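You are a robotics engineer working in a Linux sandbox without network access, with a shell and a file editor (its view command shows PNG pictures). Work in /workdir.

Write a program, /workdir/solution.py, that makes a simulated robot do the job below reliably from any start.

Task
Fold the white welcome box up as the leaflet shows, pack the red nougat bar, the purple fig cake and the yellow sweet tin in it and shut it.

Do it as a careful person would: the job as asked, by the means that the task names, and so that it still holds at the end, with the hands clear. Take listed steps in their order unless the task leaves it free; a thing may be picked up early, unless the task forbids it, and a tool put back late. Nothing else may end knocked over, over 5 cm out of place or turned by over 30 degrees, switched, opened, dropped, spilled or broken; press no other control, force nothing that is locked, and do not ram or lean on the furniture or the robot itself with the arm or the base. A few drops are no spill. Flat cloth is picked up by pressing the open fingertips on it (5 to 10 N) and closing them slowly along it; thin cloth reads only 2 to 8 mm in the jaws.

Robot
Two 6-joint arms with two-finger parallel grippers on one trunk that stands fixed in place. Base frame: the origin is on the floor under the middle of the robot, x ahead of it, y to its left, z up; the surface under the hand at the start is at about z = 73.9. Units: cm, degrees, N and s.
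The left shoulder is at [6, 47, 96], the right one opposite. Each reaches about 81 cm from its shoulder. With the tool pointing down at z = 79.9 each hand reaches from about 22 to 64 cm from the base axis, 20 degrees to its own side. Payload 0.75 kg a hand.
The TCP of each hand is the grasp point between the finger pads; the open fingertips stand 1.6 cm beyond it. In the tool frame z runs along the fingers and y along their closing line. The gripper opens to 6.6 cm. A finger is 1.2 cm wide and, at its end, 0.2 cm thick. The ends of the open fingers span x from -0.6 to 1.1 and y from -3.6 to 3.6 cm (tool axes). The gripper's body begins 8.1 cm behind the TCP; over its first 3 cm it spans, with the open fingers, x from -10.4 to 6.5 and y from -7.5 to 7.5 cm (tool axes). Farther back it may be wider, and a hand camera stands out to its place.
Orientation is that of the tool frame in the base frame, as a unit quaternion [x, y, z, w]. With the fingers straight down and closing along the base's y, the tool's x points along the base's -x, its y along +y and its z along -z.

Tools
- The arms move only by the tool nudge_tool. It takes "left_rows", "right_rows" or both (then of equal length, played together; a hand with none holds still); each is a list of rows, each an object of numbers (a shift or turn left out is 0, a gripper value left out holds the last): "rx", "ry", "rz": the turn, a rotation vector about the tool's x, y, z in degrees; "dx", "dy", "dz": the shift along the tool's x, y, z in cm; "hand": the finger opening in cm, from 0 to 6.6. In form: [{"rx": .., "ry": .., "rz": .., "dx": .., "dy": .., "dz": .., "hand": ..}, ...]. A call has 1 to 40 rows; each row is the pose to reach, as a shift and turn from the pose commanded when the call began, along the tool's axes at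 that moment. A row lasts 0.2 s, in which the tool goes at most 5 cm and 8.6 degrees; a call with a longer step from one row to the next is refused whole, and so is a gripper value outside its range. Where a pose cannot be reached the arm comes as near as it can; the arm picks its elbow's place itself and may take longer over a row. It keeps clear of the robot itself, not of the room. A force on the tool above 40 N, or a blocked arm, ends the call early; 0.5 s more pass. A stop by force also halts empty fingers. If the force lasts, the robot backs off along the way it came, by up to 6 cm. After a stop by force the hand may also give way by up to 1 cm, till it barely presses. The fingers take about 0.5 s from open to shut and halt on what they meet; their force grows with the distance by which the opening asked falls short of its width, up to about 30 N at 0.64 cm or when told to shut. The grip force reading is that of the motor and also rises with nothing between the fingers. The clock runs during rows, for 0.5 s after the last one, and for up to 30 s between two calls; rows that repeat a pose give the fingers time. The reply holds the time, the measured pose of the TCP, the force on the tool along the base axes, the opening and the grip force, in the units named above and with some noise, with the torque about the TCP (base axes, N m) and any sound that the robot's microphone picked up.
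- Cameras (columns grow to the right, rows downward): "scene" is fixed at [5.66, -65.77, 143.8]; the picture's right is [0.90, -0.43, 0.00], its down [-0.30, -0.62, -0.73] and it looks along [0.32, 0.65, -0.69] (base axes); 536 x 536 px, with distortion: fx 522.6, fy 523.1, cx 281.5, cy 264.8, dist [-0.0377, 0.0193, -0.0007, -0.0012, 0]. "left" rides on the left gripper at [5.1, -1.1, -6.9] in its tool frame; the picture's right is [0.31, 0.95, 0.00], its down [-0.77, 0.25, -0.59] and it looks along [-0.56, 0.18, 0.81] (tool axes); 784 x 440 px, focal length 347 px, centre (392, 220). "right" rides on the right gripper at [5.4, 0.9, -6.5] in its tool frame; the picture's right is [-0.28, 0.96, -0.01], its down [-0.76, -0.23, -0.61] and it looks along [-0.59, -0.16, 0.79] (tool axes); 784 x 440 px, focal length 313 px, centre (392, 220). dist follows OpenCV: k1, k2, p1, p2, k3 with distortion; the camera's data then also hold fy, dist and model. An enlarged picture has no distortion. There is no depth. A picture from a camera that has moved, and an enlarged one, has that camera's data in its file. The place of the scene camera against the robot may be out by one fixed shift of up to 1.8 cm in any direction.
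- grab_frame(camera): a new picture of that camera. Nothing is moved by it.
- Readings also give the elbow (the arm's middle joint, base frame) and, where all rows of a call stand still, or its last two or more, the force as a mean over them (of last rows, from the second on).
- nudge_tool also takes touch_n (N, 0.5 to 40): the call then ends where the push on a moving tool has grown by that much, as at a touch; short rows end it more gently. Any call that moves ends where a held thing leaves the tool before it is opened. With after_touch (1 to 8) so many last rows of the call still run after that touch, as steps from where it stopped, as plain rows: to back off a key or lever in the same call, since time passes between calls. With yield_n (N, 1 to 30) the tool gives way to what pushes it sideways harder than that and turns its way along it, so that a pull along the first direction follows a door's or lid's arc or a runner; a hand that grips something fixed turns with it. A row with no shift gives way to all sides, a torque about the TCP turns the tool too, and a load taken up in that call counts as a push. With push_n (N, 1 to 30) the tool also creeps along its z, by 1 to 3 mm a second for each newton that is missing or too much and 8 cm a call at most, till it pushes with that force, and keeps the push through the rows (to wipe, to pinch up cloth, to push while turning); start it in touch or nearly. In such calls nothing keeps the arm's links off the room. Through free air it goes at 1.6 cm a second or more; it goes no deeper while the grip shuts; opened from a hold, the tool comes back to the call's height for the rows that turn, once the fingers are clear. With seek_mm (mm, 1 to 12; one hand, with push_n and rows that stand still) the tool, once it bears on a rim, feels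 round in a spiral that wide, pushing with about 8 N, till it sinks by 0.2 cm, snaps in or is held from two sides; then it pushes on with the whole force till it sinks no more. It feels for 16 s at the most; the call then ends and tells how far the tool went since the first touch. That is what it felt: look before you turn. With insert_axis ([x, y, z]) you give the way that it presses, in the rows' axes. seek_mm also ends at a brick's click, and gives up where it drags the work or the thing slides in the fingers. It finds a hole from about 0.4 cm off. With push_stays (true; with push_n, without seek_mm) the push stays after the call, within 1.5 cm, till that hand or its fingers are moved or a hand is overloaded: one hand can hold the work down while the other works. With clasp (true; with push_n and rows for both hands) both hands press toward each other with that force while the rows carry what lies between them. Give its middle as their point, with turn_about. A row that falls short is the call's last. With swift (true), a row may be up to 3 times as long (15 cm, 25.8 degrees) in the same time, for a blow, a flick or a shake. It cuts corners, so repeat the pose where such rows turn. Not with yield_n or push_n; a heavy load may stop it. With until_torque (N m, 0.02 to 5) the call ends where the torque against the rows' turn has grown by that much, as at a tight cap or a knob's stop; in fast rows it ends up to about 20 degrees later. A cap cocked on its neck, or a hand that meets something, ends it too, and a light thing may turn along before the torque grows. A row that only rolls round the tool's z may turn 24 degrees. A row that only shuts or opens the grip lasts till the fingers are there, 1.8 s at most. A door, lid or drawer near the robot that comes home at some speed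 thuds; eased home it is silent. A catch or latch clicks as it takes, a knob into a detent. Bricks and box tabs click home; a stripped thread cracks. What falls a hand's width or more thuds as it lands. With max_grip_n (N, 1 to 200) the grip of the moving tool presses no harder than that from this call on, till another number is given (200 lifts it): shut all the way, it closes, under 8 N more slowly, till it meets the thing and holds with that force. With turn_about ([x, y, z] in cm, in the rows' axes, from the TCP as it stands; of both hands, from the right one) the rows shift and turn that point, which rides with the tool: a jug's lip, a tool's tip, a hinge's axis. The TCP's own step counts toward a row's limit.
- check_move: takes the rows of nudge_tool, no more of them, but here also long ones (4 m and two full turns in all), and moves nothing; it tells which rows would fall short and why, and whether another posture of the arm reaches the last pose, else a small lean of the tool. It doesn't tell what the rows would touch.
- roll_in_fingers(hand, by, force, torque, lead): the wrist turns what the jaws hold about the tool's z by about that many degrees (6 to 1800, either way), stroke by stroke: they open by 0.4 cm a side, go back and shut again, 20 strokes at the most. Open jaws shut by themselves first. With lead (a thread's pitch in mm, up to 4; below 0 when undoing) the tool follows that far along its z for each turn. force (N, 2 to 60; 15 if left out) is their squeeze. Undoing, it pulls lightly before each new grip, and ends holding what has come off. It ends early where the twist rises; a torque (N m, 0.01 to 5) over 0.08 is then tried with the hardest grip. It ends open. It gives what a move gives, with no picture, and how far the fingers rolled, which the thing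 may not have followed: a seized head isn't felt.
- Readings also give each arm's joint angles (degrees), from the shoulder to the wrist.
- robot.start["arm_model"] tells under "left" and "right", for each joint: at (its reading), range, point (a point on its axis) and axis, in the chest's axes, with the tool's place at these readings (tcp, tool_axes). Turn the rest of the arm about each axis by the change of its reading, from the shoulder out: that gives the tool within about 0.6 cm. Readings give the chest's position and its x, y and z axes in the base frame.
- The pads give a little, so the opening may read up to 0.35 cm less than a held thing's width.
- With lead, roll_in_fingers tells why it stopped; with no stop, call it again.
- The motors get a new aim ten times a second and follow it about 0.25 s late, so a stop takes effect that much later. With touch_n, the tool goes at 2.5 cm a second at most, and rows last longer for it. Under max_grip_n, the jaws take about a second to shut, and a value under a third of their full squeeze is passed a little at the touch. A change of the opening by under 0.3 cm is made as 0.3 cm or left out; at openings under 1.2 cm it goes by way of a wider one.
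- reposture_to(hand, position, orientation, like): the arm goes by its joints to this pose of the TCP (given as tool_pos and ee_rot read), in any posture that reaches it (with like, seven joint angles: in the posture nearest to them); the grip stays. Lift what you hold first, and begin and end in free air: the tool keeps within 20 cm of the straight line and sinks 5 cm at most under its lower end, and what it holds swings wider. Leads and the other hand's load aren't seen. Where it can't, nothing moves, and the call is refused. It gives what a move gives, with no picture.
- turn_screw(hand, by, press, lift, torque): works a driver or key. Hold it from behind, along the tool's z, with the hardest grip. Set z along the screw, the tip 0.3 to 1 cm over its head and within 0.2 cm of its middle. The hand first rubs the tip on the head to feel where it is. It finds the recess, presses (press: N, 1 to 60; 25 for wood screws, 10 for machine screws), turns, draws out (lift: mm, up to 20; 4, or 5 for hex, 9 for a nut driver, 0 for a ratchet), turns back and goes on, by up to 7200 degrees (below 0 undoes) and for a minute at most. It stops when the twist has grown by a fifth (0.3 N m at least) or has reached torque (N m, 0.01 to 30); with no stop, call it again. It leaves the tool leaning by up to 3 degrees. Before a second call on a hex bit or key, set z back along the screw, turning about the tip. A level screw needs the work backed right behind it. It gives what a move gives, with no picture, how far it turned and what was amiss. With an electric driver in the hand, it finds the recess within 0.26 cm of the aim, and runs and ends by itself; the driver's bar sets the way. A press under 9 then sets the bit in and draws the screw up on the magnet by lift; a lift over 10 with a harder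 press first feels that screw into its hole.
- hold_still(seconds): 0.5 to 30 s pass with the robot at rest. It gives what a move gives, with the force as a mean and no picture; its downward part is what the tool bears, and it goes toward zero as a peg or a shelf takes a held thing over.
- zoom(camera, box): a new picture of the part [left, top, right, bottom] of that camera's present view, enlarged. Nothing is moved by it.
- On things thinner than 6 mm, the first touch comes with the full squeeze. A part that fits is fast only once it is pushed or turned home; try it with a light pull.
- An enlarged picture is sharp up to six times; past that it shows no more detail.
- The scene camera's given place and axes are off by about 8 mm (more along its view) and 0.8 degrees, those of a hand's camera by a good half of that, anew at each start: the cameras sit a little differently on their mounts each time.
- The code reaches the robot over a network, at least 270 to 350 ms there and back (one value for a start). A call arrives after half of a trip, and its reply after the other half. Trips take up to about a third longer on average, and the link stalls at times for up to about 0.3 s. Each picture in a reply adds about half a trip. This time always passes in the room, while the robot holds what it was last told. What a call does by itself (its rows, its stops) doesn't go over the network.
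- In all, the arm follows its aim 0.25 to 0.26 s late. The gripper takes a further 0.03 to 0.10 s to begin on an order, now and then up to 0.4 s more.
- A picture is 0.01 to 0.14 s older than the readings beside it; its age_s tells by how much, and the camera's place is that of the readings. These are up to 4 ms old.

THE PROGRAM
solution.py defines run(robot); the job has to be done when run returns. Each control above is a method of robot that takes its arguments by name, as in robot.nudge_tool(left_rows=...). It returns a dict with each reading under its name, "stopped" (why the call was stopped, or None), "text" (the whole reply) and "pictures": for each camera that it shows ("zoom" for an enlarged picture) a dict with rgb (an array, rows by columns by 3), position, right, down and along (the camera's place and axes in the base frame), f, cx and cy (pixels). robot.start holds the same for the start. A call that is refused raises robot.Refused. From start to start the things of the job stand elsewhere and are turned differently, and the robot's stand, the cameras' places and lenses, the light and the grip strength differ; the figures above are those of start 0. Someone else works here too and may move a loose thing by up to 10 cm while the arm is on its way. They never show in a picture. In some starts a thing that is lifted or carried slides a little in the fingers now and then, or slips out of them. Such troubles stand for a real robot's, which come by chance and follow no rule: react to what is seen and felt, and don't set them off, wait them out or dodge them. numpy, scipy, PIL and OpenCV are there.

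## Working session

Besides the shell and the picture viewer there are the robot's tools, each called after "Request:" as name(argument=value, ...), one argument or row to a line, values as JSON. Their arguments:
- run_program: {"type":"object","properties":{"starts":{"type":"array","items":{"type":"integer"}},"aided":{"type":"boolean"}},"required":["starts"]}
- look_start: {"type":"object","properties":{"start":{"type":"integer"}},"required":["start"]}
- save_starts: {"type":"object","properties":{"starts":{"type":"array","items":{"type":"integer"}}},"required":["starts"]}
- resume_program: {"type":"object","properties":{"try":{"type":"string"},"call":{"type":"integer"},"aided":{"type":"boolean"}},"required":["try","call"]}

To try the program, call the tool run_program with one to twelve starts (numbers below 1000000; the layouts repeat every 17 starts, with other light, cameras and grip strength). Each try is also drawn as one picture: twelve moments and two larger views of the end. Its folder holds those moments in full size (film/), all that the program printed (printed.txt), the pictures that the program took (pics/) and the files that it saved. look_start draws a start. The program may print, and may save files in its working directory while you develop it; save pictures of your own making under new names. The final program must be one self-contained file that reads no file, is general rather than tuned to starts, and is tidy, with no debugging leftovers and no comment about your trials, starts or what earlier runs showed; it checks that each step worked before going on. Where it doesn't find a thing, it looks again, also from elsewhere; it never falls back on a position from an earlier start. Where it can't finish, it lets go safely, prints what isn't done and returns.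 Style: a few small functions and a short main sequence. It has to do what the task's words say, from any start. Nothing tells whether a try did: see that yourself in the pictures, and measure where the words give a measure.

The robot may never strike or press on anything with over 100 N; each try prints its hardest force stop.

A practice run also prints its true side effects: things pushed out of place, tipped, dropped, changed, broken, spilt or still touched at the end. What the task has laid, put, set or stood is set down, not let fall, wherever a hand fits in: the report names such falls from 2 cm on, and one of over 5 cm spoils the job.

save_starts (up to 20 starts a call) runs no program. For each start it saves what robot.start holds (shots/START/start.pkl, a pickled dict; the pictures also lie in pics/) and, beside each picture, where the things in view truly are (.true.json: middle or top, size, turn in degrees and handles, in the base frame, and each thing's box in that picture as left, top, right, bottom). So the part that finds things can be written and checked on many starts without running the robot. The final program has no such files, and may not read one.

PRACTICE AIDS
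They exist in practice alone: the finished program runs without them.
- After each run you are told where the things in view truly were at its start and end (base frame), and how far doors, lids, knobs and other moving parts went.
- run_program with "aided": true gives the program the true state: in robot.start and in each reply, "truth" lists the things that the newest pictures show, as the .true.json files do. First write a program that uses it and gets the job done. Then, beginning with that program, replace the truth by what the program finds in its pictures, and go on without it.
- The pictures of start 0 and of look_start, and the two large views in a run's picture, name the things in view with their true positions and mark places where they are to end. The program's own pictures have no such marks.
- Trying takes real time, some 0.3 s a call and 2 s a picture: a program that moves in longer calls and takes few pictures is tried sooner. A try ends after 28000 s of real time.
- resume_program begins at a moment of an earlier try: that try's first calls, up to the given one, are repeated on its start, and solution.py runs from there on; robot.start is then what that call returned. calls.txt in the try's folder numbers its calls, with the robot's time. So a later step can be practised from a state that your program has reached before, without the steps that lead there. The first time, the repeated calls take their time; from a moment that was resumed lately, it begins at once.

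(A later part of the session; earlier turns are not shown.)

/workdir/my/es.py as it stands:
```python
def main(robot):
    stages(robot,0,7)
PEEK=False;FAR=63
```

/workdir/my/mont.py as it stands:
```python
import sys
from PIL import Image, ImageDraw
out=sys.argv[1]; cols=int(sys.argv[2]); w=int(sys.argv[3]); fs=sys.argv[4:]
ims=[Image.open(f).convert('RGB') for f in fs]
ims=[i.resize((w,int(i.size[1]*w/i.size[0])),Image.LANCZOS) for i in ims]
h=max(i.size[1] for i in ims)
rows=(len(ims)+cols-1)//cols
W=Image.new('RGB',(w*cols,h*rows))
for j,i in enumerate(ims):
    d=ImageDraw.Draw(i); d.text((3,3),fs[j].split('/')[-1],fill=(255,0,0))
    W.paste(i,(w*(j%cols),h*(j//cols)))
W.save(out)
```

View /workdir/runs/100_start641/film.png

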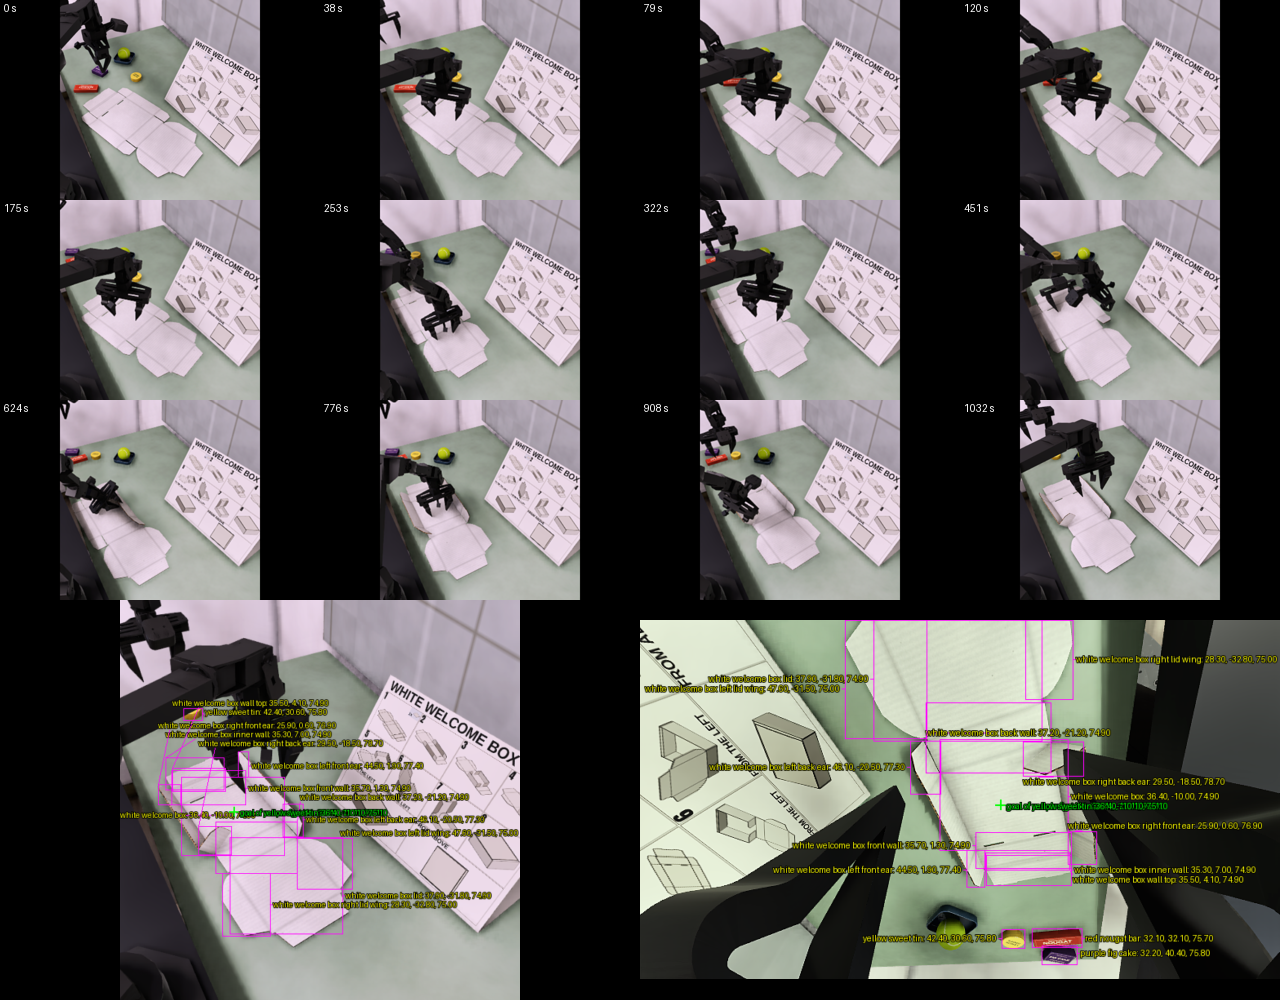

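```bash
cd /workdir && sed -n 1,330p src/f_fold.py
```

```text
# ---------------------------------------------------------------- handling the box

OWN_SIDE = {'left': 1, 'right': -1}


def stand_by(rig, hand):
    rig.travel(hand, [pose(aim(-UP, [-1, OWN_SIDE[hand], 0]), [32, 36 * OWN_SIDE[hand], 96])], OPEN, 90)


def withdraw(rig, box, hand, away=20, height=17, aside=0):
    """Take a hand up and back to where its camera overlooks the box."""
    side, (x, y) = OWN_SIDE[hand], box.T[:2, 3]
    if hand == 'right' and box.folds['front'] > 80 and box.folds['lid'] < 80:
        away += 14                              # the lid is next
    T = pose(aim(-UP, [0, side, 0]), [np.clip(x + aside, 29, 36 - 3 * side), side * max(side * y + away, 3), box.level(height)])
    rig.travel(hand, [T], OPEN, box.level(8))


def look(rig, box, hands, *loose, aside=0):
    """Bring the box up to date from the cameras of some hands, if need be from other places."""
    doubtful = []
    for place in ((20, 17, aside), (16, 25, aside), (28, 22, aside), (18, 20, aside - 5)):
        for hand in hands:
            withdraw(rig, box, hand, *place)
        if track(box, [rig.view(hand) for hand in hands], loose, doubtful):
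            return
    raise Failed('the box cannot be made out')


def let_go(rig):
    """Ease the fingers open and draw both hands back."""
    for hand, arm in rig.arms.items():
        T, arm.grip = arm.tip_pose(), arm.width
        keys = [Key(shifted(T @ pose(p=[0, 0, -back]), up * UP), min(arm.width + wider, OPEN), speed=back / 2)
                for back, up, wider in ((0.5, 0.2, 0.35), (0.9, 0.4, 0.35), (1.2, 1.2, 2), (7, 1.2, 2))]
        with suppress(Stopped):
            rig.move(options={'max_grip_n': 200}, **{hand: keys})


def repeat(rig, stroke, check, tries, what):
    """Do a stroke until the check after it passes."""
    for _ in range(tries):
        try:
            stroke()
        except Stopped:
            log('   !! STOPPED', traceback.format_exc().split('in stroke')[-1][:150], repr(sys.exc_info()[1])[:90])  # DEV
            let_go(rig)
        if check():
            return
    raise Failed(what)


def pinning(box, hand, y, lean=0., toward=0.):
    """Pose of a hand with its open fingertips on the box's middle line, leaning toward its shoulder."""
    way = unit([-toward, OWN_SIDE[hand], 0])
    return pose(aim(-UP - lean * way, way), apply(box.T, [0, y, HALF + 0.5 * lean]))


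def pin(rig, hand, T, force=14):
    """Hold the box down at a pose; returns that pose at the height where the fingertips met the card."""
    rig.travel(hand, [shifted(T, UP), T], OPEN, T[2, 3] + 9)
    for forces in ((0, 4, force), [force], [force], [force]):
        rig.move(speed=0.4, **{hand: [Key(T, push=-f * UP) for f in forces]})
        above = rig.arms[hand].lag[2]
        log('~pin', hand, force, round(above, 2), rig.reply[hand + '_contact_force'])  # DEV
        T = shifted(T, above * UP)
        if abs(above) < 0.1:
            break
    return T


def feel_card(rig, box, hand):
    """Press on the card to learn how far the fingertips truly stand out."""
    T = max((pinning(box, hand, y * OWN_SIDE[hand]) for y in (10, 5, 0, -5)), key=clears_trunk)
    rig.arms[hand].tip[2] += (pin(rig, hand, T) - T)[2, 3]
    rig.move(speed=0.5, **{hand: [T, shifted(T, UP)]})


def slide(rig, box, pins, way):
    """Drag the box under the fingertips of one hand or both through some poses."""
    force, keys = 18 - 4.5 * len(pins), {}
    for hand, T in pins.items():
        T = pin(rig, hand, T, force)
        points = [apply(B @ inv(box.T), T[:3, 3]) for B in [box.T] + way]
        keys[hand] = [Key(pose(T[:3, :3], p), push=force * (0.32 * unit(b - a) - UP))
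                      for a, b in zip(points, points[1:]) for p in (a, b)]
    rig.move(speed=1, **keys)
    arms = [rig.arms[hand] for hand in pins]
    for _ in range(2):
        if max(norm(arm.lag[:2]) for arm in arms) > 0.6:
            log('~lag', [arm.lag for arm in arms])  # DEV
            rig.move(**{arm.name: Key(arm.target, push=arm.push - arm.lag * [2, 3, 0]) for arm in arms})
    rig.move(**{hand: [shifted(rig.arms[hand].tip_pose(), z * UP) for z in (0, 1)] for hand in pins})
    log('~drag', list(pins), way[-1][:2, 3])  # DEV
    box.T = way[-1]
    look(rig, box, list(pins))


def place(rig, box, x, y):
    """Slide the box to a place; as long as its front lies flat, a second hand also turns it square."""
    goal = pose(p=[x, y, box.level(0)])
    for slack in (1, 1, 1, 1.2, 1.4, 1.6, 2):
        off, askew = (goal - box.T)[:3, 3], norm(rotvec(box.T)) > 4 * slack and box.folds['front'] < 10
        if abs(off[0]) < slack and abs(off[1]) < 2 * slack and not askew:
            return
        helpers = [pinning(box, 'left', 16, lean, 0.4) for lean in (0.35, 0.6)]
        helpers = [T for T in helpers if askew and rig.arms['left'].reaches(T, shifted(T, 9 * UP))]
        pins = [T for T in (pinning(box, 'right', at, 0.02 * (16 + at)) for at in (-16, -12, -8, -5)) if clears_trunk(T)]
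        if helpers and pins:
            slide(rig, box, {'right': pins[0], 'left': helpers[0]},
                  [blend(box.T, shifted(goal, [0, 3, 0]), t / 4) for t in range(1, 5)] + [goal])
        else:
            slide(rig, box, {'right': pinning(box, 'right', -4)}, [shifted(box.T, off * (0.4 if askew else 1))])
    raise Failed('the box cannot be slid into place')


def take_side(rig, box, hand, along, lean, z):
    """Grip the near side from above, which also sets it upright."""
    side = OWN_SIDE[hand]
    T = box.T @ pose(aim([0, -lean * side, -1], [0, -side, 0]), [-8.15, along, z])
    rig.travel(hand, [shifted(T, -0.7 * box.T[:3, 0])], 4, box.level(9))
    rig.move(speed=0.3, rest=3, **{hand: Key(T, 0)})
    return T


def leave_side(rig, box, hand, back=6):
    eased = shifted(rig.arms[hand].tip_pose(), 0.2 * UP)
    T = shifted(eased, -0.7 * box.T[:3, 0])
    rig.move(**{hand: [eased, eased, Key(T, 4, speed=0.4), T @ pose(p=[0, 0, -back])]})


def take_front(rig, box, x, y):
    """Grip the front wall with the left hand and slide the box to a place; returns the hand's key for a tipped box."""
    grip, goal = pose(aim([0.25, 0, -1], [-1, 0, 0]), [0, -0.5, 1.9]), pose(p=[x, y, box.level(0)])

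    def held(T, tip=0):
        return Key(T @ pose(rot(x=-tip), [0, 8.8, -HALF]) @ grip, 0, -4 * UP)

    rig.travel('left', [held(box.T).T, held(goal).T, held(goal, 15).T], 4, box.level(9))
    rig.move(speed=1, left=[Key(held(box.T).T, 0)] * 5 + [held(goal)])
    box.T = shifted(goal, rig.arms['left'].lag * [1, 1, 0])
    rig.move(left=held(box.T))
    return partial(held, box.T)


def leave_front(rig):
    T = rig.arms['left'].tip_pose()
    rig.move(left=[Key(T, 3)] * 3 + [shifted(T, 6 * UP)])


# ---------------------------------------------------------------- folding

def pinch(C, R, tilt, back, width, grip, force, z=HALF, pull=0.):
    """Key frame of a hand with one fingertip behind a crease and the other toward the panel's edge."""
    turned = rot(y=-tilt) @ R
    finger = [-back, 0, z + 0.5 * abs(R[2, 0]) + 0.15 * sin(tilt)]
    return Key(C @ pose(turned, finger + np.sign(turned[0, 1]) * turned[:, 1] * width / 2), grip, -force * (UP + pull * C[:3, 0]))


def prise(rig, box, name, along, length, facing, press=16, lean=0., pull=0., held=None):
    """Bend a low panel up: one finger presses behind the crease, the other takes the edge, and the hand rolls.

    If the left hand holds the box, it first tips it, so that the edge comes to lie well up the finger."""
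    arm, C, R = rig.arms['right'], box.crease(name, along), aim([0, lean, -1], [0, facing, 0])
    reach, top = length * cos(22 if held else box.folds[name]), 52
    back = min(OPEN - reach - 0.5, 0.9)
    least = (reach - 0.15) * (box.folds[name] > 11)     # keeps the fingertip out of the crease

    def key(tilt, grip, force, z=HALF):
        return pinch(C, R, tilt, back + 0.8 * bool(held), grip or back + reach - 0.3 * (tilt / 50) ** 2, grip or least, force, z, pull)

    if held:
        ready = pinch(C, R, -20, 5.7 - length, OPEN, OPEN, 0, 2.6)
        rig.travel('right', [ready.T] + [key(tilt, 0, 0).T for tilt in (0, top / 2, top)], OPEN, box.level(8))
        rig.move(speed=1, left=held(11))
        rig.move(speed=0.4, rest=2, right=key(-20, length + 0.8, 0, 2.1))
        rig.move(speed=0.3, right=[key(-1.5, back + reach, force) for force in (2, 5, press)],
                 left=[held(tip) for tip in (7, 3, 0)])
    else:
        wide = min(back + reach + 0.7, OPEN)
        rig.travel('right', [key(tilt, wide, 0, 1).T for tilt in (0, top / 2, top)], wide, box.level(8))
        rig.move(speed=0.3, right=[key(-1.5, wide, force) for force in (0, 5, press)])
    miss = (inv(C) @ (arm.tip_pose() - arm.target))[:3, 3]; peek(rig, 'right')  # DEV
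    with suppress(Stopped):                     # the end of the roll is as hard as the arm allows
        rig.move(rest=0, options={'max_grip_n': press / 2},
                 right=[key(tilt, 0, press) for tilt in [-1.5] * 7 + [*np.linspace(0, top, 9)[1:]]])
    log('prise', name, miss, 'w', arm.width, rig.reply['right_grip_force'], peek(rig, 'right', name))  # DEV
    arm.grip = arm.width + 0.35
    eased = [shifted(key(top, 0, 0).T @ pose(p=[0, 0, -out]), 0.4 * out * UP) for out in (0, 0.5, 0.9)]
    for _ in range(3):                          # the card clings to the fingertip until the hand has rolled back
        with suppress(Stopped):
            return rig.move(speed=1, rest=10, options={'max_grip_n': 200},
                            right=eased + [key(top - 15, OPEN, 0, 1.3), key(0, OPEN, 0, 1.6)])
    raise Stopped('the hand cannot roll back')


def lift_off(rig, box):
    """Lift the right hand while the left pins the blank, an edge of which may be wedged on a finger."""
    low = rig.arms['right'].target
    T = pin(rig, 'left', pinning(box, 'left', (inv(box.T) @ low)[1, 3] + 15.5, 0.6), 16)
    rig.move(speed=1, right=shifted(low, 8 * UP))
    log('~lift off', rig.arms['right'].lag, rig.arms['left'].lag)  # DEV
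    rig.move(speed=0.5, left=[T, shifted(T, UP)])
    stand_by(rig, 'left')


def overfold(rig, box, name, along, length, facing, top, roll=45):
    """Fold a raised panel far past upright: one fingertip holds the card down behind it while the hand rolls and shuts."""
    C, R, low = box.crease(name, along), aim(-UP, [0, facing, 0]), box.folds[name]
    back = min(OPEN - length * cos(low) - 0.6, 4.1 if roll > 40 else 5.7)

    def key(a, force, z=HALF):
        if a < 90 + roll:
            tilt = np.interp(a, [low, max(low + 15, 85), 90 + roll], [0, min(7 * back, 0.7 * roll), roll])
            width = length * sin(90 + tilt - a) + back * cos(tilt)
        else:
            x, y = back + back * sin(roll) * cos(a), back * sin(roll) * sin(a)
            tilt, width = atan2(y, x), np.hypot(x, y)
        return pinch(C, R, tilt, back, min(width, OPEN), min(width, OPEN) - sin(a) * force / 100, force, z)

    outside = shifted(key(0, 0, 1).T, 1.2 * C[:3, 0])   # the finger comes down well clear of the panel's edge
    rig.travel('right', [outside] + [key(a, 0, 1).T for a in (0, 100, 135)], OPEN, box.level(8))
    rig.move(speed=0.3, right=[key(0, 0, 1)] * 2 + [key(0, force) for force in (0, 5, 15)])
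    rig.move(speed=0.5, rest=3, right=[key(a, 10 + a / 15) for a in np.linspace(low, top, 12)])
    log('over', name, top, peek(rig, 'right', name), rig.arms['right'].width, rig.reply['right_contact_force'])  # DEV
    rig.move(speed=0.5, right=[key(a, a / 15) for a in np.linspace(top, top / 2, 9)] + [key(0, 0, 1)])


def fold_side(rig, box, sign):
    """Prise a side up, first by its back ear, and overfold it until it stands."""
    side, ear = (name + ('+' if sign > 0 else '-') for name in ('side', 'back ear'))

    def stroke():
        if box.folds[side] > 30:
            place(rig, box, 35.6 - 1.4 * sign, -12 - sign)
            overfold(rig, box, side, 1 + sign, 5.15, -sign, 135 if box.folds[side] < 55 else 150)
            return
        place(rig, box, 35.5 - 2 * sign, -12 - 2 * sign)
        if box.folds[side] > 11:
            prise(rig, box, side, -6, 5.15, -sign)
        elif box.folds[ear] > 14:
            prise(rig, box, side, -10.6, 5, -sign, pull=0.1 + 0.1 * sign)
        else:
            prise(rig, box, ear, sign * 10.9, 5.66, sign, 14, 0.25 * sign)
        lift_off(rig, box)

    def stands():
        look(rig, box, ['right'], angles(side, 0, min(box.folds[side] + 48, 95)), angles(ear, -3, 48), aside=6 * sign - 1)
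        return box.folds[side] > 73

    repeat(rig, stroke, stands, 14, 'a side does not stand up')


def fold_sides(rig, box):
    for sign in (1, -1):
        fold_side(rig, box, sign)


def tuck_ear(rig, box, hand, name):
    """Take an ear round its crease with one finger, the other behind the side, and nip the two together."""
    side = PANELS[name][0]
    C = box.crease(name, np.sign(PANELS[side][1][0]) * 11.4, {side: 86})

    def key(a, away=0):
        middle, down = rot(y=-a / 2) @ UP, [-0.27, -np.sign(C[2, 1]), 0]
        reach = 3.2 * sin(a / 2) - 1.2 - 0.15 * cos(a / 2) - away
        return Key(C @ pose(aim(down, -middle), reach * middle), 6.4 * cos(a / 2) + 0.2)

    rig.travel(hand, [key(-15, 1).T] + [key(a).T for a in (0, 60, 120, 180)], OPEN, box.level(9))
    rig.move(speed=1, rest=3, **{hand: [key(a) for a in np.linspace(-15, 164, 12)]})
    log('tuck', name, peek(rig, hand, name), rig.arms[hand].width, rig.reply[hand + '_grip_force'])  # DEV
    rig.move(speed=1.5, **{hand: [key(a) for a in np.linspace(164, 60, 6)] + [shifted(key(60, 0.5).T, 4 * UP)]})


def fold_ear(rig, box, name, x, y):
    """One hand pins the blank while the other tucks an ear in."""
    hand, helper, at, lean = ('left', 'right', -17, 0.2) if 'front' in name else ('right', 'left', 13, 0.3)

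    def stroke():
        place(rig, box, x, y)
        pin(rig, helper, pinning(box, helper, at, lean))
        tuck_ear(rig, box, hand, name)

    def tucked():
        look(rig, box, [helper, hand], angles(name, 0, 120))
        return box.folds[name] > 78

    repeat(rig, stroke, tucked, 4, 'an ear does not stay in')


def fold_ears(rig, box):
    for name, x, y in (('back ear-', 37, -10.5), ('front ear-', 37, -10.5), ('back ear+', 33.5, -9), ('front ear+', 33.5, -9)):
        fold_ear(rig, box, name, x, y)


def on_inner_wall(box, front, over, x, force, backed=True):
    """Key frame of the left hand with one fingertip on the inner wall and, if backed, the other behind the front wall."""
    def panel(front):
        top = min(0.8 * over, 84)
        return inv(box.T) @ box.panel('inner', {'front': front, 'top': top, 'inner': over - top})

    point, tilt = [x, np.interp(over, [120, 160], [17.6, 19]), -0.2], min(35, 0.8 * (160 - over)) if backed else 45
    behind = np.interp(over, [65, 100], [11.5, 9])      # that finger stays clear until it is well below the wall's top
    width = backed * min((behind - apply(panel(90), point)[1]) / cos(tilt), OPEN)
    R = aim([0, -sin(tilt), -cos(tilt)], [-1, 0, 0])
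    push = box.T[:3, :3] @ rot(x=min(front + over, 180)) @ UP
    return Key(box.T @ pose(R, apply(panel(front), point) + R[:, 1] * width / 2), width, force * push)


def raise_front(rig, box):
    """One hand lifts the box by a side; a finger of the other gets under the front wall, raises it and bends its top over."""
    C, R = box.crease('front', -5), rot(y=45) @ aim(-UP, [0, 1, 0])

    def under(a, radius=8.8):
        return C @ pose(R, rot(y=-a) @ [radius, 0, 0])

    steps = [(a, 0, 2) for a in (35, 50, 65, 80, 90)] + [(90, a, 5) for a in range(15, 76, 15)] + [(90, 45, 0), (65, 35, 0), (35, 25, 0)]
    keys = [on_inner_wall(box, front, over, -5, force, False) for front, over, force in steps]
    rig.travel('left', [under(2.5, 13), under(3), keys[9].T], 0, box.level(9))
    hold = take_side(rig, box, 'right', -1, 0.25, 2)
    rig.move(speed=1, right=shifted(hold, 4.5 * UP))
    rig.move(speed=1, left=[under(3, 9.7), under(15, 9), under(25)], right=[shifted(hold, 4.5 * UP)] * 2 + [hold])
    rig.move(speed=1.2, left=keys, right=[Key(hold, push=key.push * [-1, -1, 0] - 5 * UP) for key in keys])
    leave_side(rig, box, 'right')


def hold_sides(rig, box):
    """Lay the right fingers across the back ears and draw them down and together, which sets both sides upright."""
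    y = -2.6 - 2 * cos(box.folds['back ear+']) - 2 * cos(box.folds['back ear-'])
    closing = np.interp(min(box.folds['side+'], box.folds['side-']), [72, 79], [3.6, 2.6])
```

```bash
cd /workdir && cat src/e_track.py src/h_main.py
```

```text
def find_fingertips(view, brightest, arm):
    """The middle of the open fingertips in the tool frame, from what stays dark in all of a hand's views."""
    corners, found = np.array([[0.55, side * (OPEN / 2 + 0.05), 0] for side in (-1, 1)]), []
    for corner in corners + TIP:
        at, across = view.project([corner, corner + [0, 1, 0]], arm.mount)
        low = np.maximum(at.astype(int) - 70, 0)
        patch = brightest[low[1]:low[1] + 140, low[0]:low[0] + 140]
        dark = np.uint8(patch < np.mean(np.percentile(patch, [3, 80])))
        _, labels, stats, _ = cv2.connectedComponentsWithStats(cv2.morphologyEx(dark, cv2.MORPH_OPEN, np.ones((9, 9))))
        body = cv2.dilate(np.uint8(labels == 1 + stats[1:, 4].argmax()), np.ones((13, 13)))
        pixels, outward = np.argwhere(body & dark)[:, ::-1] + low + 0.5, unit(across - at)[::-1] * [1, -1]
        found.append(pixels[pixels @ outward > max(pixels @ outward) - 1.5].mean(0) + 0.7 * outward)
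    fit = least_squares(lambda tip: (view.project(corners + tip, arm.mount) - found).ravel(), TIP)
    log('tip', arm.name, fit.x - TIP, fit.fun)  # DEV
    return fit.x if abs(fit.fun).max() < 3 and norm(fit.x - TIP) < 3 else None


def family(names):
    """Indices of some panels and of all that hang on them."""
    names = set(names)
    for name, panel in PANELS.items():
        if panel[0] in names:
            names.add(name)
    return [NAMES.index(name) for name in names]


def search_place(box, views, loose, shift, turn, blur):
    """The pose near the believed one at which the panels that are not loose match the views best."""
    frames = box.T @ panel_frames(box.folds)
    shifts = np.c_[np.mgrid[-shift:shift:31j, -shift:shift:31j].reshape(2, -1).T, np.zeros(31 * 31)]
    turns = [box.T @ pose(rot(z=a)) @ inv(box.T) for a in np.linspace(-turn, turn, 25)]
    score = np.zeros((len(turns), len(shifts)))
    for view in views:
        which, maps = edges_in_sight(frames, view.T[:3, 3])[::2], view.edge_maps(blur)
        which = which[~np.isin(EDGE_PANEL[which], family(loose))]
        points, normals = edge_points(frames, which), view.edge_pixels(frames, which)[1]
        for i, T in enumerate(turns):
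            score[i] += view.edge_match(maps, view.project(apply(T, points) + shifts[:, None]), normals)[0].sum(1)
    i, j = np.unravel_index(score.argmax(), score.shape)
    return shifted(turns[i] @ box.T, shifts[j])


def choose_folds(box, views, groups, loose):
    """From each group of sets of crease angles, take the one at which the box matches the views best."""
    known = box.T @ panel_frames(box.folds)
    maps = [(view, view.edge_maps(3), view.card_map(view.silhouette(known, family(loose)))) for view in views]
    maps = [(view, np.maximum(edges, 0.7 * np.roll(edges, 8, 0)), card) for view, edges, card in maps]

    def score(folds):
        frames, total = box.T @ panel_frames({**box.folds, **folds}), 0
        for view, edges, card in maps:
            match, shown = view.edge_match(edges, *view.edge_pixels(frames, edges_in_sight(frames, view.T[:3, 3])))
            total += match.sum() - 0.25 * shown.sum() + 0.3 * np.sum(card * view.silhouette(frames))
        return total

    for choices in groups:
        box.folds.update(max(choices, key=score))


def fit_box(box, views, loose):
    """Fit the box's pose and creases closely; returns the share of its edges that fits."""
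    start, folds, n = box.T, np.array(list(box.folds.values())), len(box.folds)

    def state(x):
        return start @ pose(rot(z=x[2]), [x[0], x[1], 0]), dict(zip(box.folds, folds + x[3:3 + n]))

    def model(x):
        T, angles = state(x)
        return T @ panel_frames(angles), [view.T @ twist(e) for view, e in zip(views, x[3 + n:].reshape(-1, 6))]

    spread = [1, 1, 3] + [10 if name in loose else 0.5 if box.folds[name] > 2 else 0.03 for name in box.folds]
    spread += [0.15, 0.15, 0.15, 0.1, 0.1, 0.1] * len(views)
    x, _, share = fit_edges(views, model, np.zeros(len(spread)), spread, (7, 5, 4, 3, 2, 1.5, 1.5))
    box.T, box.folds = state(x)
    return share


def angles(name, low, high):
    return [{name: a} for a in np.arange(low, high + 1, 3)]


def track(box, views, groups, doubtful):
    """Bring the box up to date; each group lists the states that some of its creases may be in.  True if it fits.

    A weak fit counts only if it agrees with a doubtful one from other views; else it joins those."""
    before, loose, others = (box.T, dict(box.folds)), [name for choices in groups for name in choices[0]], list(doubtful)
    for far in (False, True):
        if far:
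            box.T = search_place(box, views, loose, 16, 40, 7)
        box.T = search_place(box, views, loose, 3.5, 12, 3)
        choose_folds(box, views, groups, loose)
        share = fit_box(box, views, loose)
        seen(box, share, loose)  # DEV
        shape = edge_points(box.T @ panel_frames(box.folds))
        confirmed = any(abs(shape - other).max() < 1.2 for other in others)
        if share > (0.36 if not confirmed else 0.28 if loose else 0.2):
            return True
        doubtful.append(shape)
        box.T, box.folds = before[0], dict(before[1])
    return False


def hulls_in(mask):
    """The convex hulls of the larger blobs in a mask, largest first."""
    mask = cv2.morphologyEx(cv2.medianBlur(np.uint8(mask), 3), cv2.MORPH_CLOSE, np.ones((7, 7)))
    hulls = [cv2.convexHull(c)[:, 0] for c in cv2.findContours(mask, cv2.RETR_EXTERNAL, cv2.CHAIN_APPROX_SIMPLE)[0]]
    return sorted((h for h in hulls if cv2.contourArea(h) > 300), key=cv2.contourArea, reverse=True)


def coloured_blobs(view, bounds):
    """The hulls of what has some colour, and the points on each where that colour ends sharply, not in glare."""
    seeds, lit = cv2.inRange(view.tint, *bounds) > 0, np.minimum(view.rgb.max(2) / 40, 1)
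    for rough in hulls_in(seeds)[:3]:
        away = cv2.distanceTransform(cv2.fillConvexPoly(np.ones(seeds.shape, np.uint8), rough, 0), cv2.DIST_L2, 3)
        inside, around = seeds & (away == 0), (abs(away - 12) < 3) & ~view.robot
        if not (inside.any() and around.any()):
            continue
        ground = np.median(view.tint[around], 0)
        contrast = np.median(view.tint[inside], 0) - ground
        level = (view.tint - ground) @ contrast / (contrast @ contrast + 1e-6) * lit
        step = cv2.morphologyEx(cv2.medianBlur(level, 5), cv2.MORPH_GRADIENT, np.ones((7, 7)))
        for hull in hulls_in((away < 9) & (level > 0.3))[:1]:
            rim = np.concatenate([np.linspace(a, b, round(norm(b - a) / 2), False) for a, b in zip(hull, np.roll(hull, -1, 0))])
            yield hull, rim[view.shows(rim) & (sample(step, rim[None] + 0.5)[0] > 0.28)] + 0.5


def find_sweet(view, sweet, z):
    """The pose of a sweet that lies at about some height, fitted to its outline.

    None unless it shows well, or fairly well where it is expected."""
    def outline(x):
        pixels = view.project(apply(pose(rot(z=x[3]), x[:3]), sweet.corners))
        pixels = pixels[cv2.convexHull(np.float32(pixels), returnPoints=False)[:, 0]]
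        return pixels, np.roll(pixels, -1, 0) - pixels

    def misfit(x, rim):
        corners, sides = outline(x)
        normals = sides[:, ::-1] * [1, -1] / norm(sides, axis=1)[:, None]
        return np.r_[np.sum((rim[:, None] - corners) * normals, 2).max(1), (x[2] - z) * 25]

    for hull, rim in coloured_blobs(view, sweet.colour):
        middle, (a, b), turn = cv2.minAreaRect(np.float32(view.on_plane(hull, z + 1.5)[:, :2]))
        turn += 90 * (b > a)
        hidden = max(sweet.length - max(a, b), 0) * np.array([cos(turn), sin(turn)])      # either end may be out of sight
        fit = min((least_squares(misfit, [*middle + end * hidden, z, turn], loss='soft_l1', args=(rim,)) for end in (-0.5, 0.5)),
                  key=lambda fit: fit.cost)
        miss = np.percentile(abs(fit.fun), 85) * norm(fit.x[:3] - view.T[:3, 3]) / view.f
        shown = 2 * len(rim) / norm(outline(fit.x)[1], axis=1).sum()
        log('~  sweet', sweet.name, fit.x - [0, 0, z, 0], round(miss, 2), round(shown, 2))  # DEV
        T = pose(rot(z=fit.x[3]), fit.x[:3])
        leeway = 1.5 if sweet.at is not None and sweet.distance(T) < 2.2 else 1
        if miss < 0.35 * leeway and shown > 0.6 / leeway and abs(fit.x[2] - z) < 1.2 * leeway:
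            return T
    return None


def bare_table(views, z):
    """Points on the left half of the table's plane, and how far bare table extends round each."""
    grid = np.stack([*np.mgrid[15:70:0.5, 0:65:0.5], np.full((110, 130), z)], -1)
    middle, bare = norm(grid[..., :2] - [42, 25], axis=2) < 13, np.zeros(grid.shape[:2], bool)
    for view in views:
        pixels = view.project(grid)
        shown = view.shows(pixels)
        colour = sample(cv2.blur(view.tint, (3, 3)), pixels)
        if (shown & middle).any():
            bare |= shown & (abs(colour - np.median(colour[shown & middle], 0)) < [0.15, 0.045]).all(2)
    bare = cv2.medianBlur(np.uint8(np.pad(bare[1:-1, 1:-1], 1)), 3)
    return grid, cv2.distanceTransform(bare, cv2.DIST_L2, 5) / 2


# ---------------------------------------------------------------- getting ready

class Survey:
    """Calibrates the arms on the flat blank and finds where that lies, from all views taken so far."""
    SPREAD = np.array([0.7, 0.6, 0.6, 2, 2, 3, 0.5, 0.5, 0.5, 0.4, 0.4, 1, 0.9, 0.9, 0.9])
    POSES = [(90, 30, 18), (135, 10, 14), (45, 10, 14), (180, 20, 14),              # camera's bearing, lean, height
             (225, 25, 10), (270, 0, 14), (270, 40, 9), (315, 30, 10), (0, 0, 16), (180, 35, 10), (90, 15, 10)]

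    def __init__(self, rig):
        self.rig, self.z, self.places, self.views = rig, 74., [], []
        self.brightest = dict.fromkeys(HANDS, 0)

    @property
    def blank(self):
        x, y, turn = self.places[-1]
        return pose(rot(z=turn), [x, y, self.z])

    def moved_to(self, T):
        self.places.append(np.array([*T[:2, 3], atan2(T[1, 0], T[0, 0])]))

    def add(self, arm, view):
        """Take a view in; if the blank does not show where it was, it is sought anywhere."""
        self.brightest[arm.name] = np.maximum(self.brightest[arm.name], view.rgb.mean(2))
        camera, information, share = camera_over_blank(view, self.blank) if self.places else (None, None, 0)
        if share < 0.6:
            camera, information, share = camera_over_blank(view, find_blank(view, self.z))
        if share < 0.6:
            log('~survey miss', arm.name, share)  # DEV
            return False
        slack = 7 if sum(v[0] is arm for v in self.views) < 2 else 2.5
        if not self.places or norm(apply(view.T @ inv(camera) - self.blank, [[0, 8, 0], [0, -8, 0]]), axis=1).max() > slack:
            log('new place', (view.T @ inv(camera))[:3, 3])  # DEV
            self.moved_to(view.T @ inv(camera))
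        log('~survey', arm.name, round(share, 2), rotvec(inv(self.blank @ camera) @ view.T), (self.blank @ camera - view.T)[:3, 3])  # DEV
        noise = 2 * inv(information + 1e-3 * np.eye(6)) + np.diag([0.12] * 3 + [0.05] * 3) ** 2
        self.views.append((arm, arm.q, len(self.places) - 1, camera, np.linalg.cholesky(inv(noise)).T))
        self.solve()
        return True

    def solve(self):
        def misfit(x):
            errors, places = dict(zip(HANDS, x[:30].reshape(2, 15))), x[31:].reshape(-1, 3)
            out = [x[:30] / np.tile(self.SPREAD, 2), [x[30] - 74], (places - self.places).ravel() / 20]
            for arm, q, place, camera, weight in self.views:
                blank = pose(rot(z=places[place, 2]), [*places[place, :2], x[30]])
                D = inv(blank @ camera) @ arm.true_tool(q, errors[arm.name]) @ arm.mount
                r = weight @ np.r_[rotvec(D), D[:3, 3]]
                out.append(r / (1 + r @ r / 30) ** 0.25)
            return np.concatenate(out)

        left, right = self.rig.arms.values()
        x = least_squares(misfit, np.r_[left.errors, right.errors, self.z, np.ravel(self.places)], method='lm', ftol=1e-4).x
        left.errors, right.errors, self.z, self.places = x[:15], x[15:30], x[30], list(x[31:].reshape(-1, 3))

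    def tour(self, hand, wanted):
        """Look at the blank from several sides with one hand, find its fingertips and take it out of the way."""
        arm, side, good = self.rig.arms[hand], OWN_SIDE[hand], 0
        for bearing, lean, height in self.POSES * 2:
            x, y, z = self.blank[:3, 3]
            toward = np.array([cos(bearing), side * sin(bearing), 0])
            R = aim(0.2 * toward + [0.1, -side * sin(lean) / cos(lean), -1], toward)
            along, eye = R @ arm.mount[:3, 2], R @ (arm.mount[:3, 3] - TIP)
            target = [np.clip(x, 33, 36), side * max(side * y + 2, -5), z]
            T = pose(R, (target - eye + 0.8 * along * (height + eye[2]) / along[2]) * [1, 1, 0] + (z + height) * UP)
            if arm.reaches(T):
                self.rig.travel(hand, [T], OPEN, z + 12)
                view = self.rig.view(hand)
                good += self.add(arm, view)
                tip = find_fingertips(view, self.brightest[hand], arm) if good >= wanted else None
                if tip is not None:
                    arm.tip = tip
                    return stand_by(self.rig, hand)
        raise Failed(f'the {hand} hand cannot be calibrated')


def get_ready(rig):
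    """Find the blank, clear the table round it, slide it to the middle and calibrate both arms on it."""
    survey = Survey(rig)
    stand_by(rig, 'left')
    lookouts = [((33, -20, 42), (38, -18)), ((30, -35, 36), (36, -28)), ((28, -12, 32), (34, -5))]
    if not any(survey.add(rig.arms['right'], view_from(rig, 'right', *lookout, survey.z)) for lookout in lookouts):
        raise Failed('the flat box cannot be found')
    for hand in ('right', 'left'):
        survey.tour(hand, 4)
    clear_table(rig, survey.z - HALF)
    stand_by(rig, 'left')
    box = Box(survey.blank)
    look(rig, box, ['right'])
    feel_card(rig, box, 'right')
    place(rig, box, 34, -10)
    survey.moved_to(box.T)
    for hand in ('right', 'left'):
        survey.tour(hand, 9)
    box.T = survey.blank
    residuals(survey)  # DEV
    feel_card(rig, box, 'left')
    stand_by(rig, 'left')
    feel_card(rig, box, 'right')
    return box


# ---------------------------------------------------------------- the job

STEPS = [('fold the sides up', fold_sides), ('fold the ears in', fold_ears), ('roll the front wall over', fold_front),
         ('fold the wings and the flap in', crease_lid), ('raise the back wall and the lid', raise_lid),
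         ('pack the sweets', pack), ('shut the lid', shut_lid)]


def run(robot):
    rig, to_do = Rig(robot), list(STEPS)
    try:
        box = get_ready(rig)
        while to_do:
            to_do[0][1](rig, box)
            to_do.pop(0)
    except (Failed, robot.Refused) as why:
        let_go(rig)
        print(f'Stopped, as {why}. Not done:', ', '.join(name for name, _ in to_do))
    else:
        print('The box is folded, packed and shut.')
```

```bash
cd /workdir && cat my/st.sh && cat my/build.py && ls my | head -80
```

```text
#!/bin/bash
# st.sh FIRST LAST [RUNDIR..] : dev build running stages FIRST..LAST (resume from one of the RUNDIRs' checkpoints)
cd /workdir; printf "def main(robot):\n    stages(robot,$1,$2)\n$EXTRA\n" > my/es.py; k=$(($1-1)); shift 2; cks=
for d in "$@"; do cks="$cks runs/$d/ck_$k.pkl"; echo $d $(grep "CHECKPOINT $k" runs/$d/log.txt); done
python3 my/build.py my/es.py $cks
"""build.py EXP.py [CHECKPOINT.pkl]: development build.  build.py final: the tidy program."""
import sys,glob,base64,zlib
src=''.join(open(f).read() for f in sorted(glob.glob('/workdir/src/*.py')))
if sys.argv[1]=='final':
    src=''.join(l for l in src.splitlines(True) if not l.rstrip().endswith('# DEV')).rstrip()+'\n'
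else:
    src=src.replace('def run(robot)','def real_run(robot)')+open('/workdir/my/dev.py').read()+open(sys.argv[1]).read()
    if len(sys.argv)>2: src+='\nCK=%r\n'%[base64.b64encode(zlib.compress(open(f,'rb').read())) for f in sys.argv[2:]]
compile(src,'solution.py','exec')
open('/workdir/solution.py','w').write(src)
bt.py
bt2.py
build.py
calan.py
calan2.py
calan3.py
calfit.pkl
calfit.py
comp.py
dev.py
dev_last.py
dry.py
e1.py
e2.py
e3.py
e4.py
e5.py
e6.py
e7.py
e8.py
eh.py
env.py
es.py
f_fold_088.py
final_a.py
final_b.py
final_c.py
final_d.py
final_e.py
final_f.py
final_g.py
fs.py
fs2.py
go.sh
hyp.pkl
hyp2.pkl
last.sh
lastp.py
lay.py
lg.sh
lib0.py
lookouts.pkl
m.png
m1.png
m2.png
mont.py
old_overfold.py
rect.py
res.sh
rp.py
s1.sh
s3.py
scenes0.png
scenes1.png
sil.py
src_b
src_c
src_d
src_e
src_f
src_g
st.sh
sv.py
sv2.py
swb.py
sweep.py
swev.py
t1.py
t2.py
t3.py
t4.py
tev.py
tiles.py
tip.py
top.png
tov.py
trk.py
v.py
vis.py
vis0.py
```

```bash
cd /workdir && wc -l runs/100_start641/calls.txt && grep -n -i 'stop\|force' runs/100_start641/calls.txt | head; sed -n 1,5p runs/100_start641/calls.txt; ls runs/100_start641/pics | wc -l; ls runs/100_start641/pics | tail -60 | tr '\n' ' '
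```

```text
407 runs/100_start641/calls.txt
1 0.9 s reposture_to
2 2.0 s reposture_to
3 5.3 s nudge_tool
4 7.9 s nudge_tool
5 8.2 s grab_frame
174
248_right.json 248_right.png 249_left.json 249_left.png 261_right.json 261_right.png 274_right.json 274_right.png 280_right.json 280_right.png 290_right.json 290_right.png 296_right.json 296_right.png 303_right.json 303_right.png 309_right.json 309_right.png 323_right.json 323_right.png 335_right.json 335_right.png 341_right.json 341_right.png 353_right.json 353_right.png 360_right.json 360_right.png 366_right.json 366_right.png 372_right.json 372_right.png 382_right.json 382_right.png 388_right.json 388_right.png 399_left.json 399_left.png 400_right.json 400_right.png 411_left.json 411_left.png 412_right.json 412_right.png 421_right.json 421_right.png 422_left.json 422_left.png 435_left.json 435_left.png 436_right.json 436_right.png 445_right.json 445_right.png 446_left.json 446_left.png 459_left.json 459_left.png 460_right.json 460_right.png 
```

```bash
cd /workdir; cat my/lastp.py; cd runs/100_start641/pics && python3 /workdir/my/mont.py /workdir/my/m.png 4 480 323_right.png 335_right.png 341_right.png 353_right.png 360_right.png 366_right.png 372_right.png 382_right.png 388_right.png 400_right.png 399_left.png 412_right.png 421_right.png 436_right.png 445_right.png 460_right.png
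```

```text
"""lastp.py RUN n cols width [skip]: the last pictures of a run"""
import sys,glob
from PIL import Image,ImageDraw
n,cols,w=map(int,sys.argv[2:5]); skip=int(sys.argv[5]) if len(sys.argv)>5 else 0
fs=sorted(glob.glob(sys.argv[1]+'/pics/*.png')); fs=fs[len(fs)-n-skip:len(fs)-skip]
h=w*440//784; W=Image.new('RGB',(w*cols,h*((n+cols-1)//cols)))
for j,f in enumerate(fs):
    i=Image.open(f).convert('RGB').resize((w,h)); ImageDraw.Draw(i).text((3,3),f.split('/')[-1],fill=(255,0,0),font_size=16); W.paste(i,(w*(j%cols),h*(j//cols)))
W.save('/workdir/my/m.png')
```

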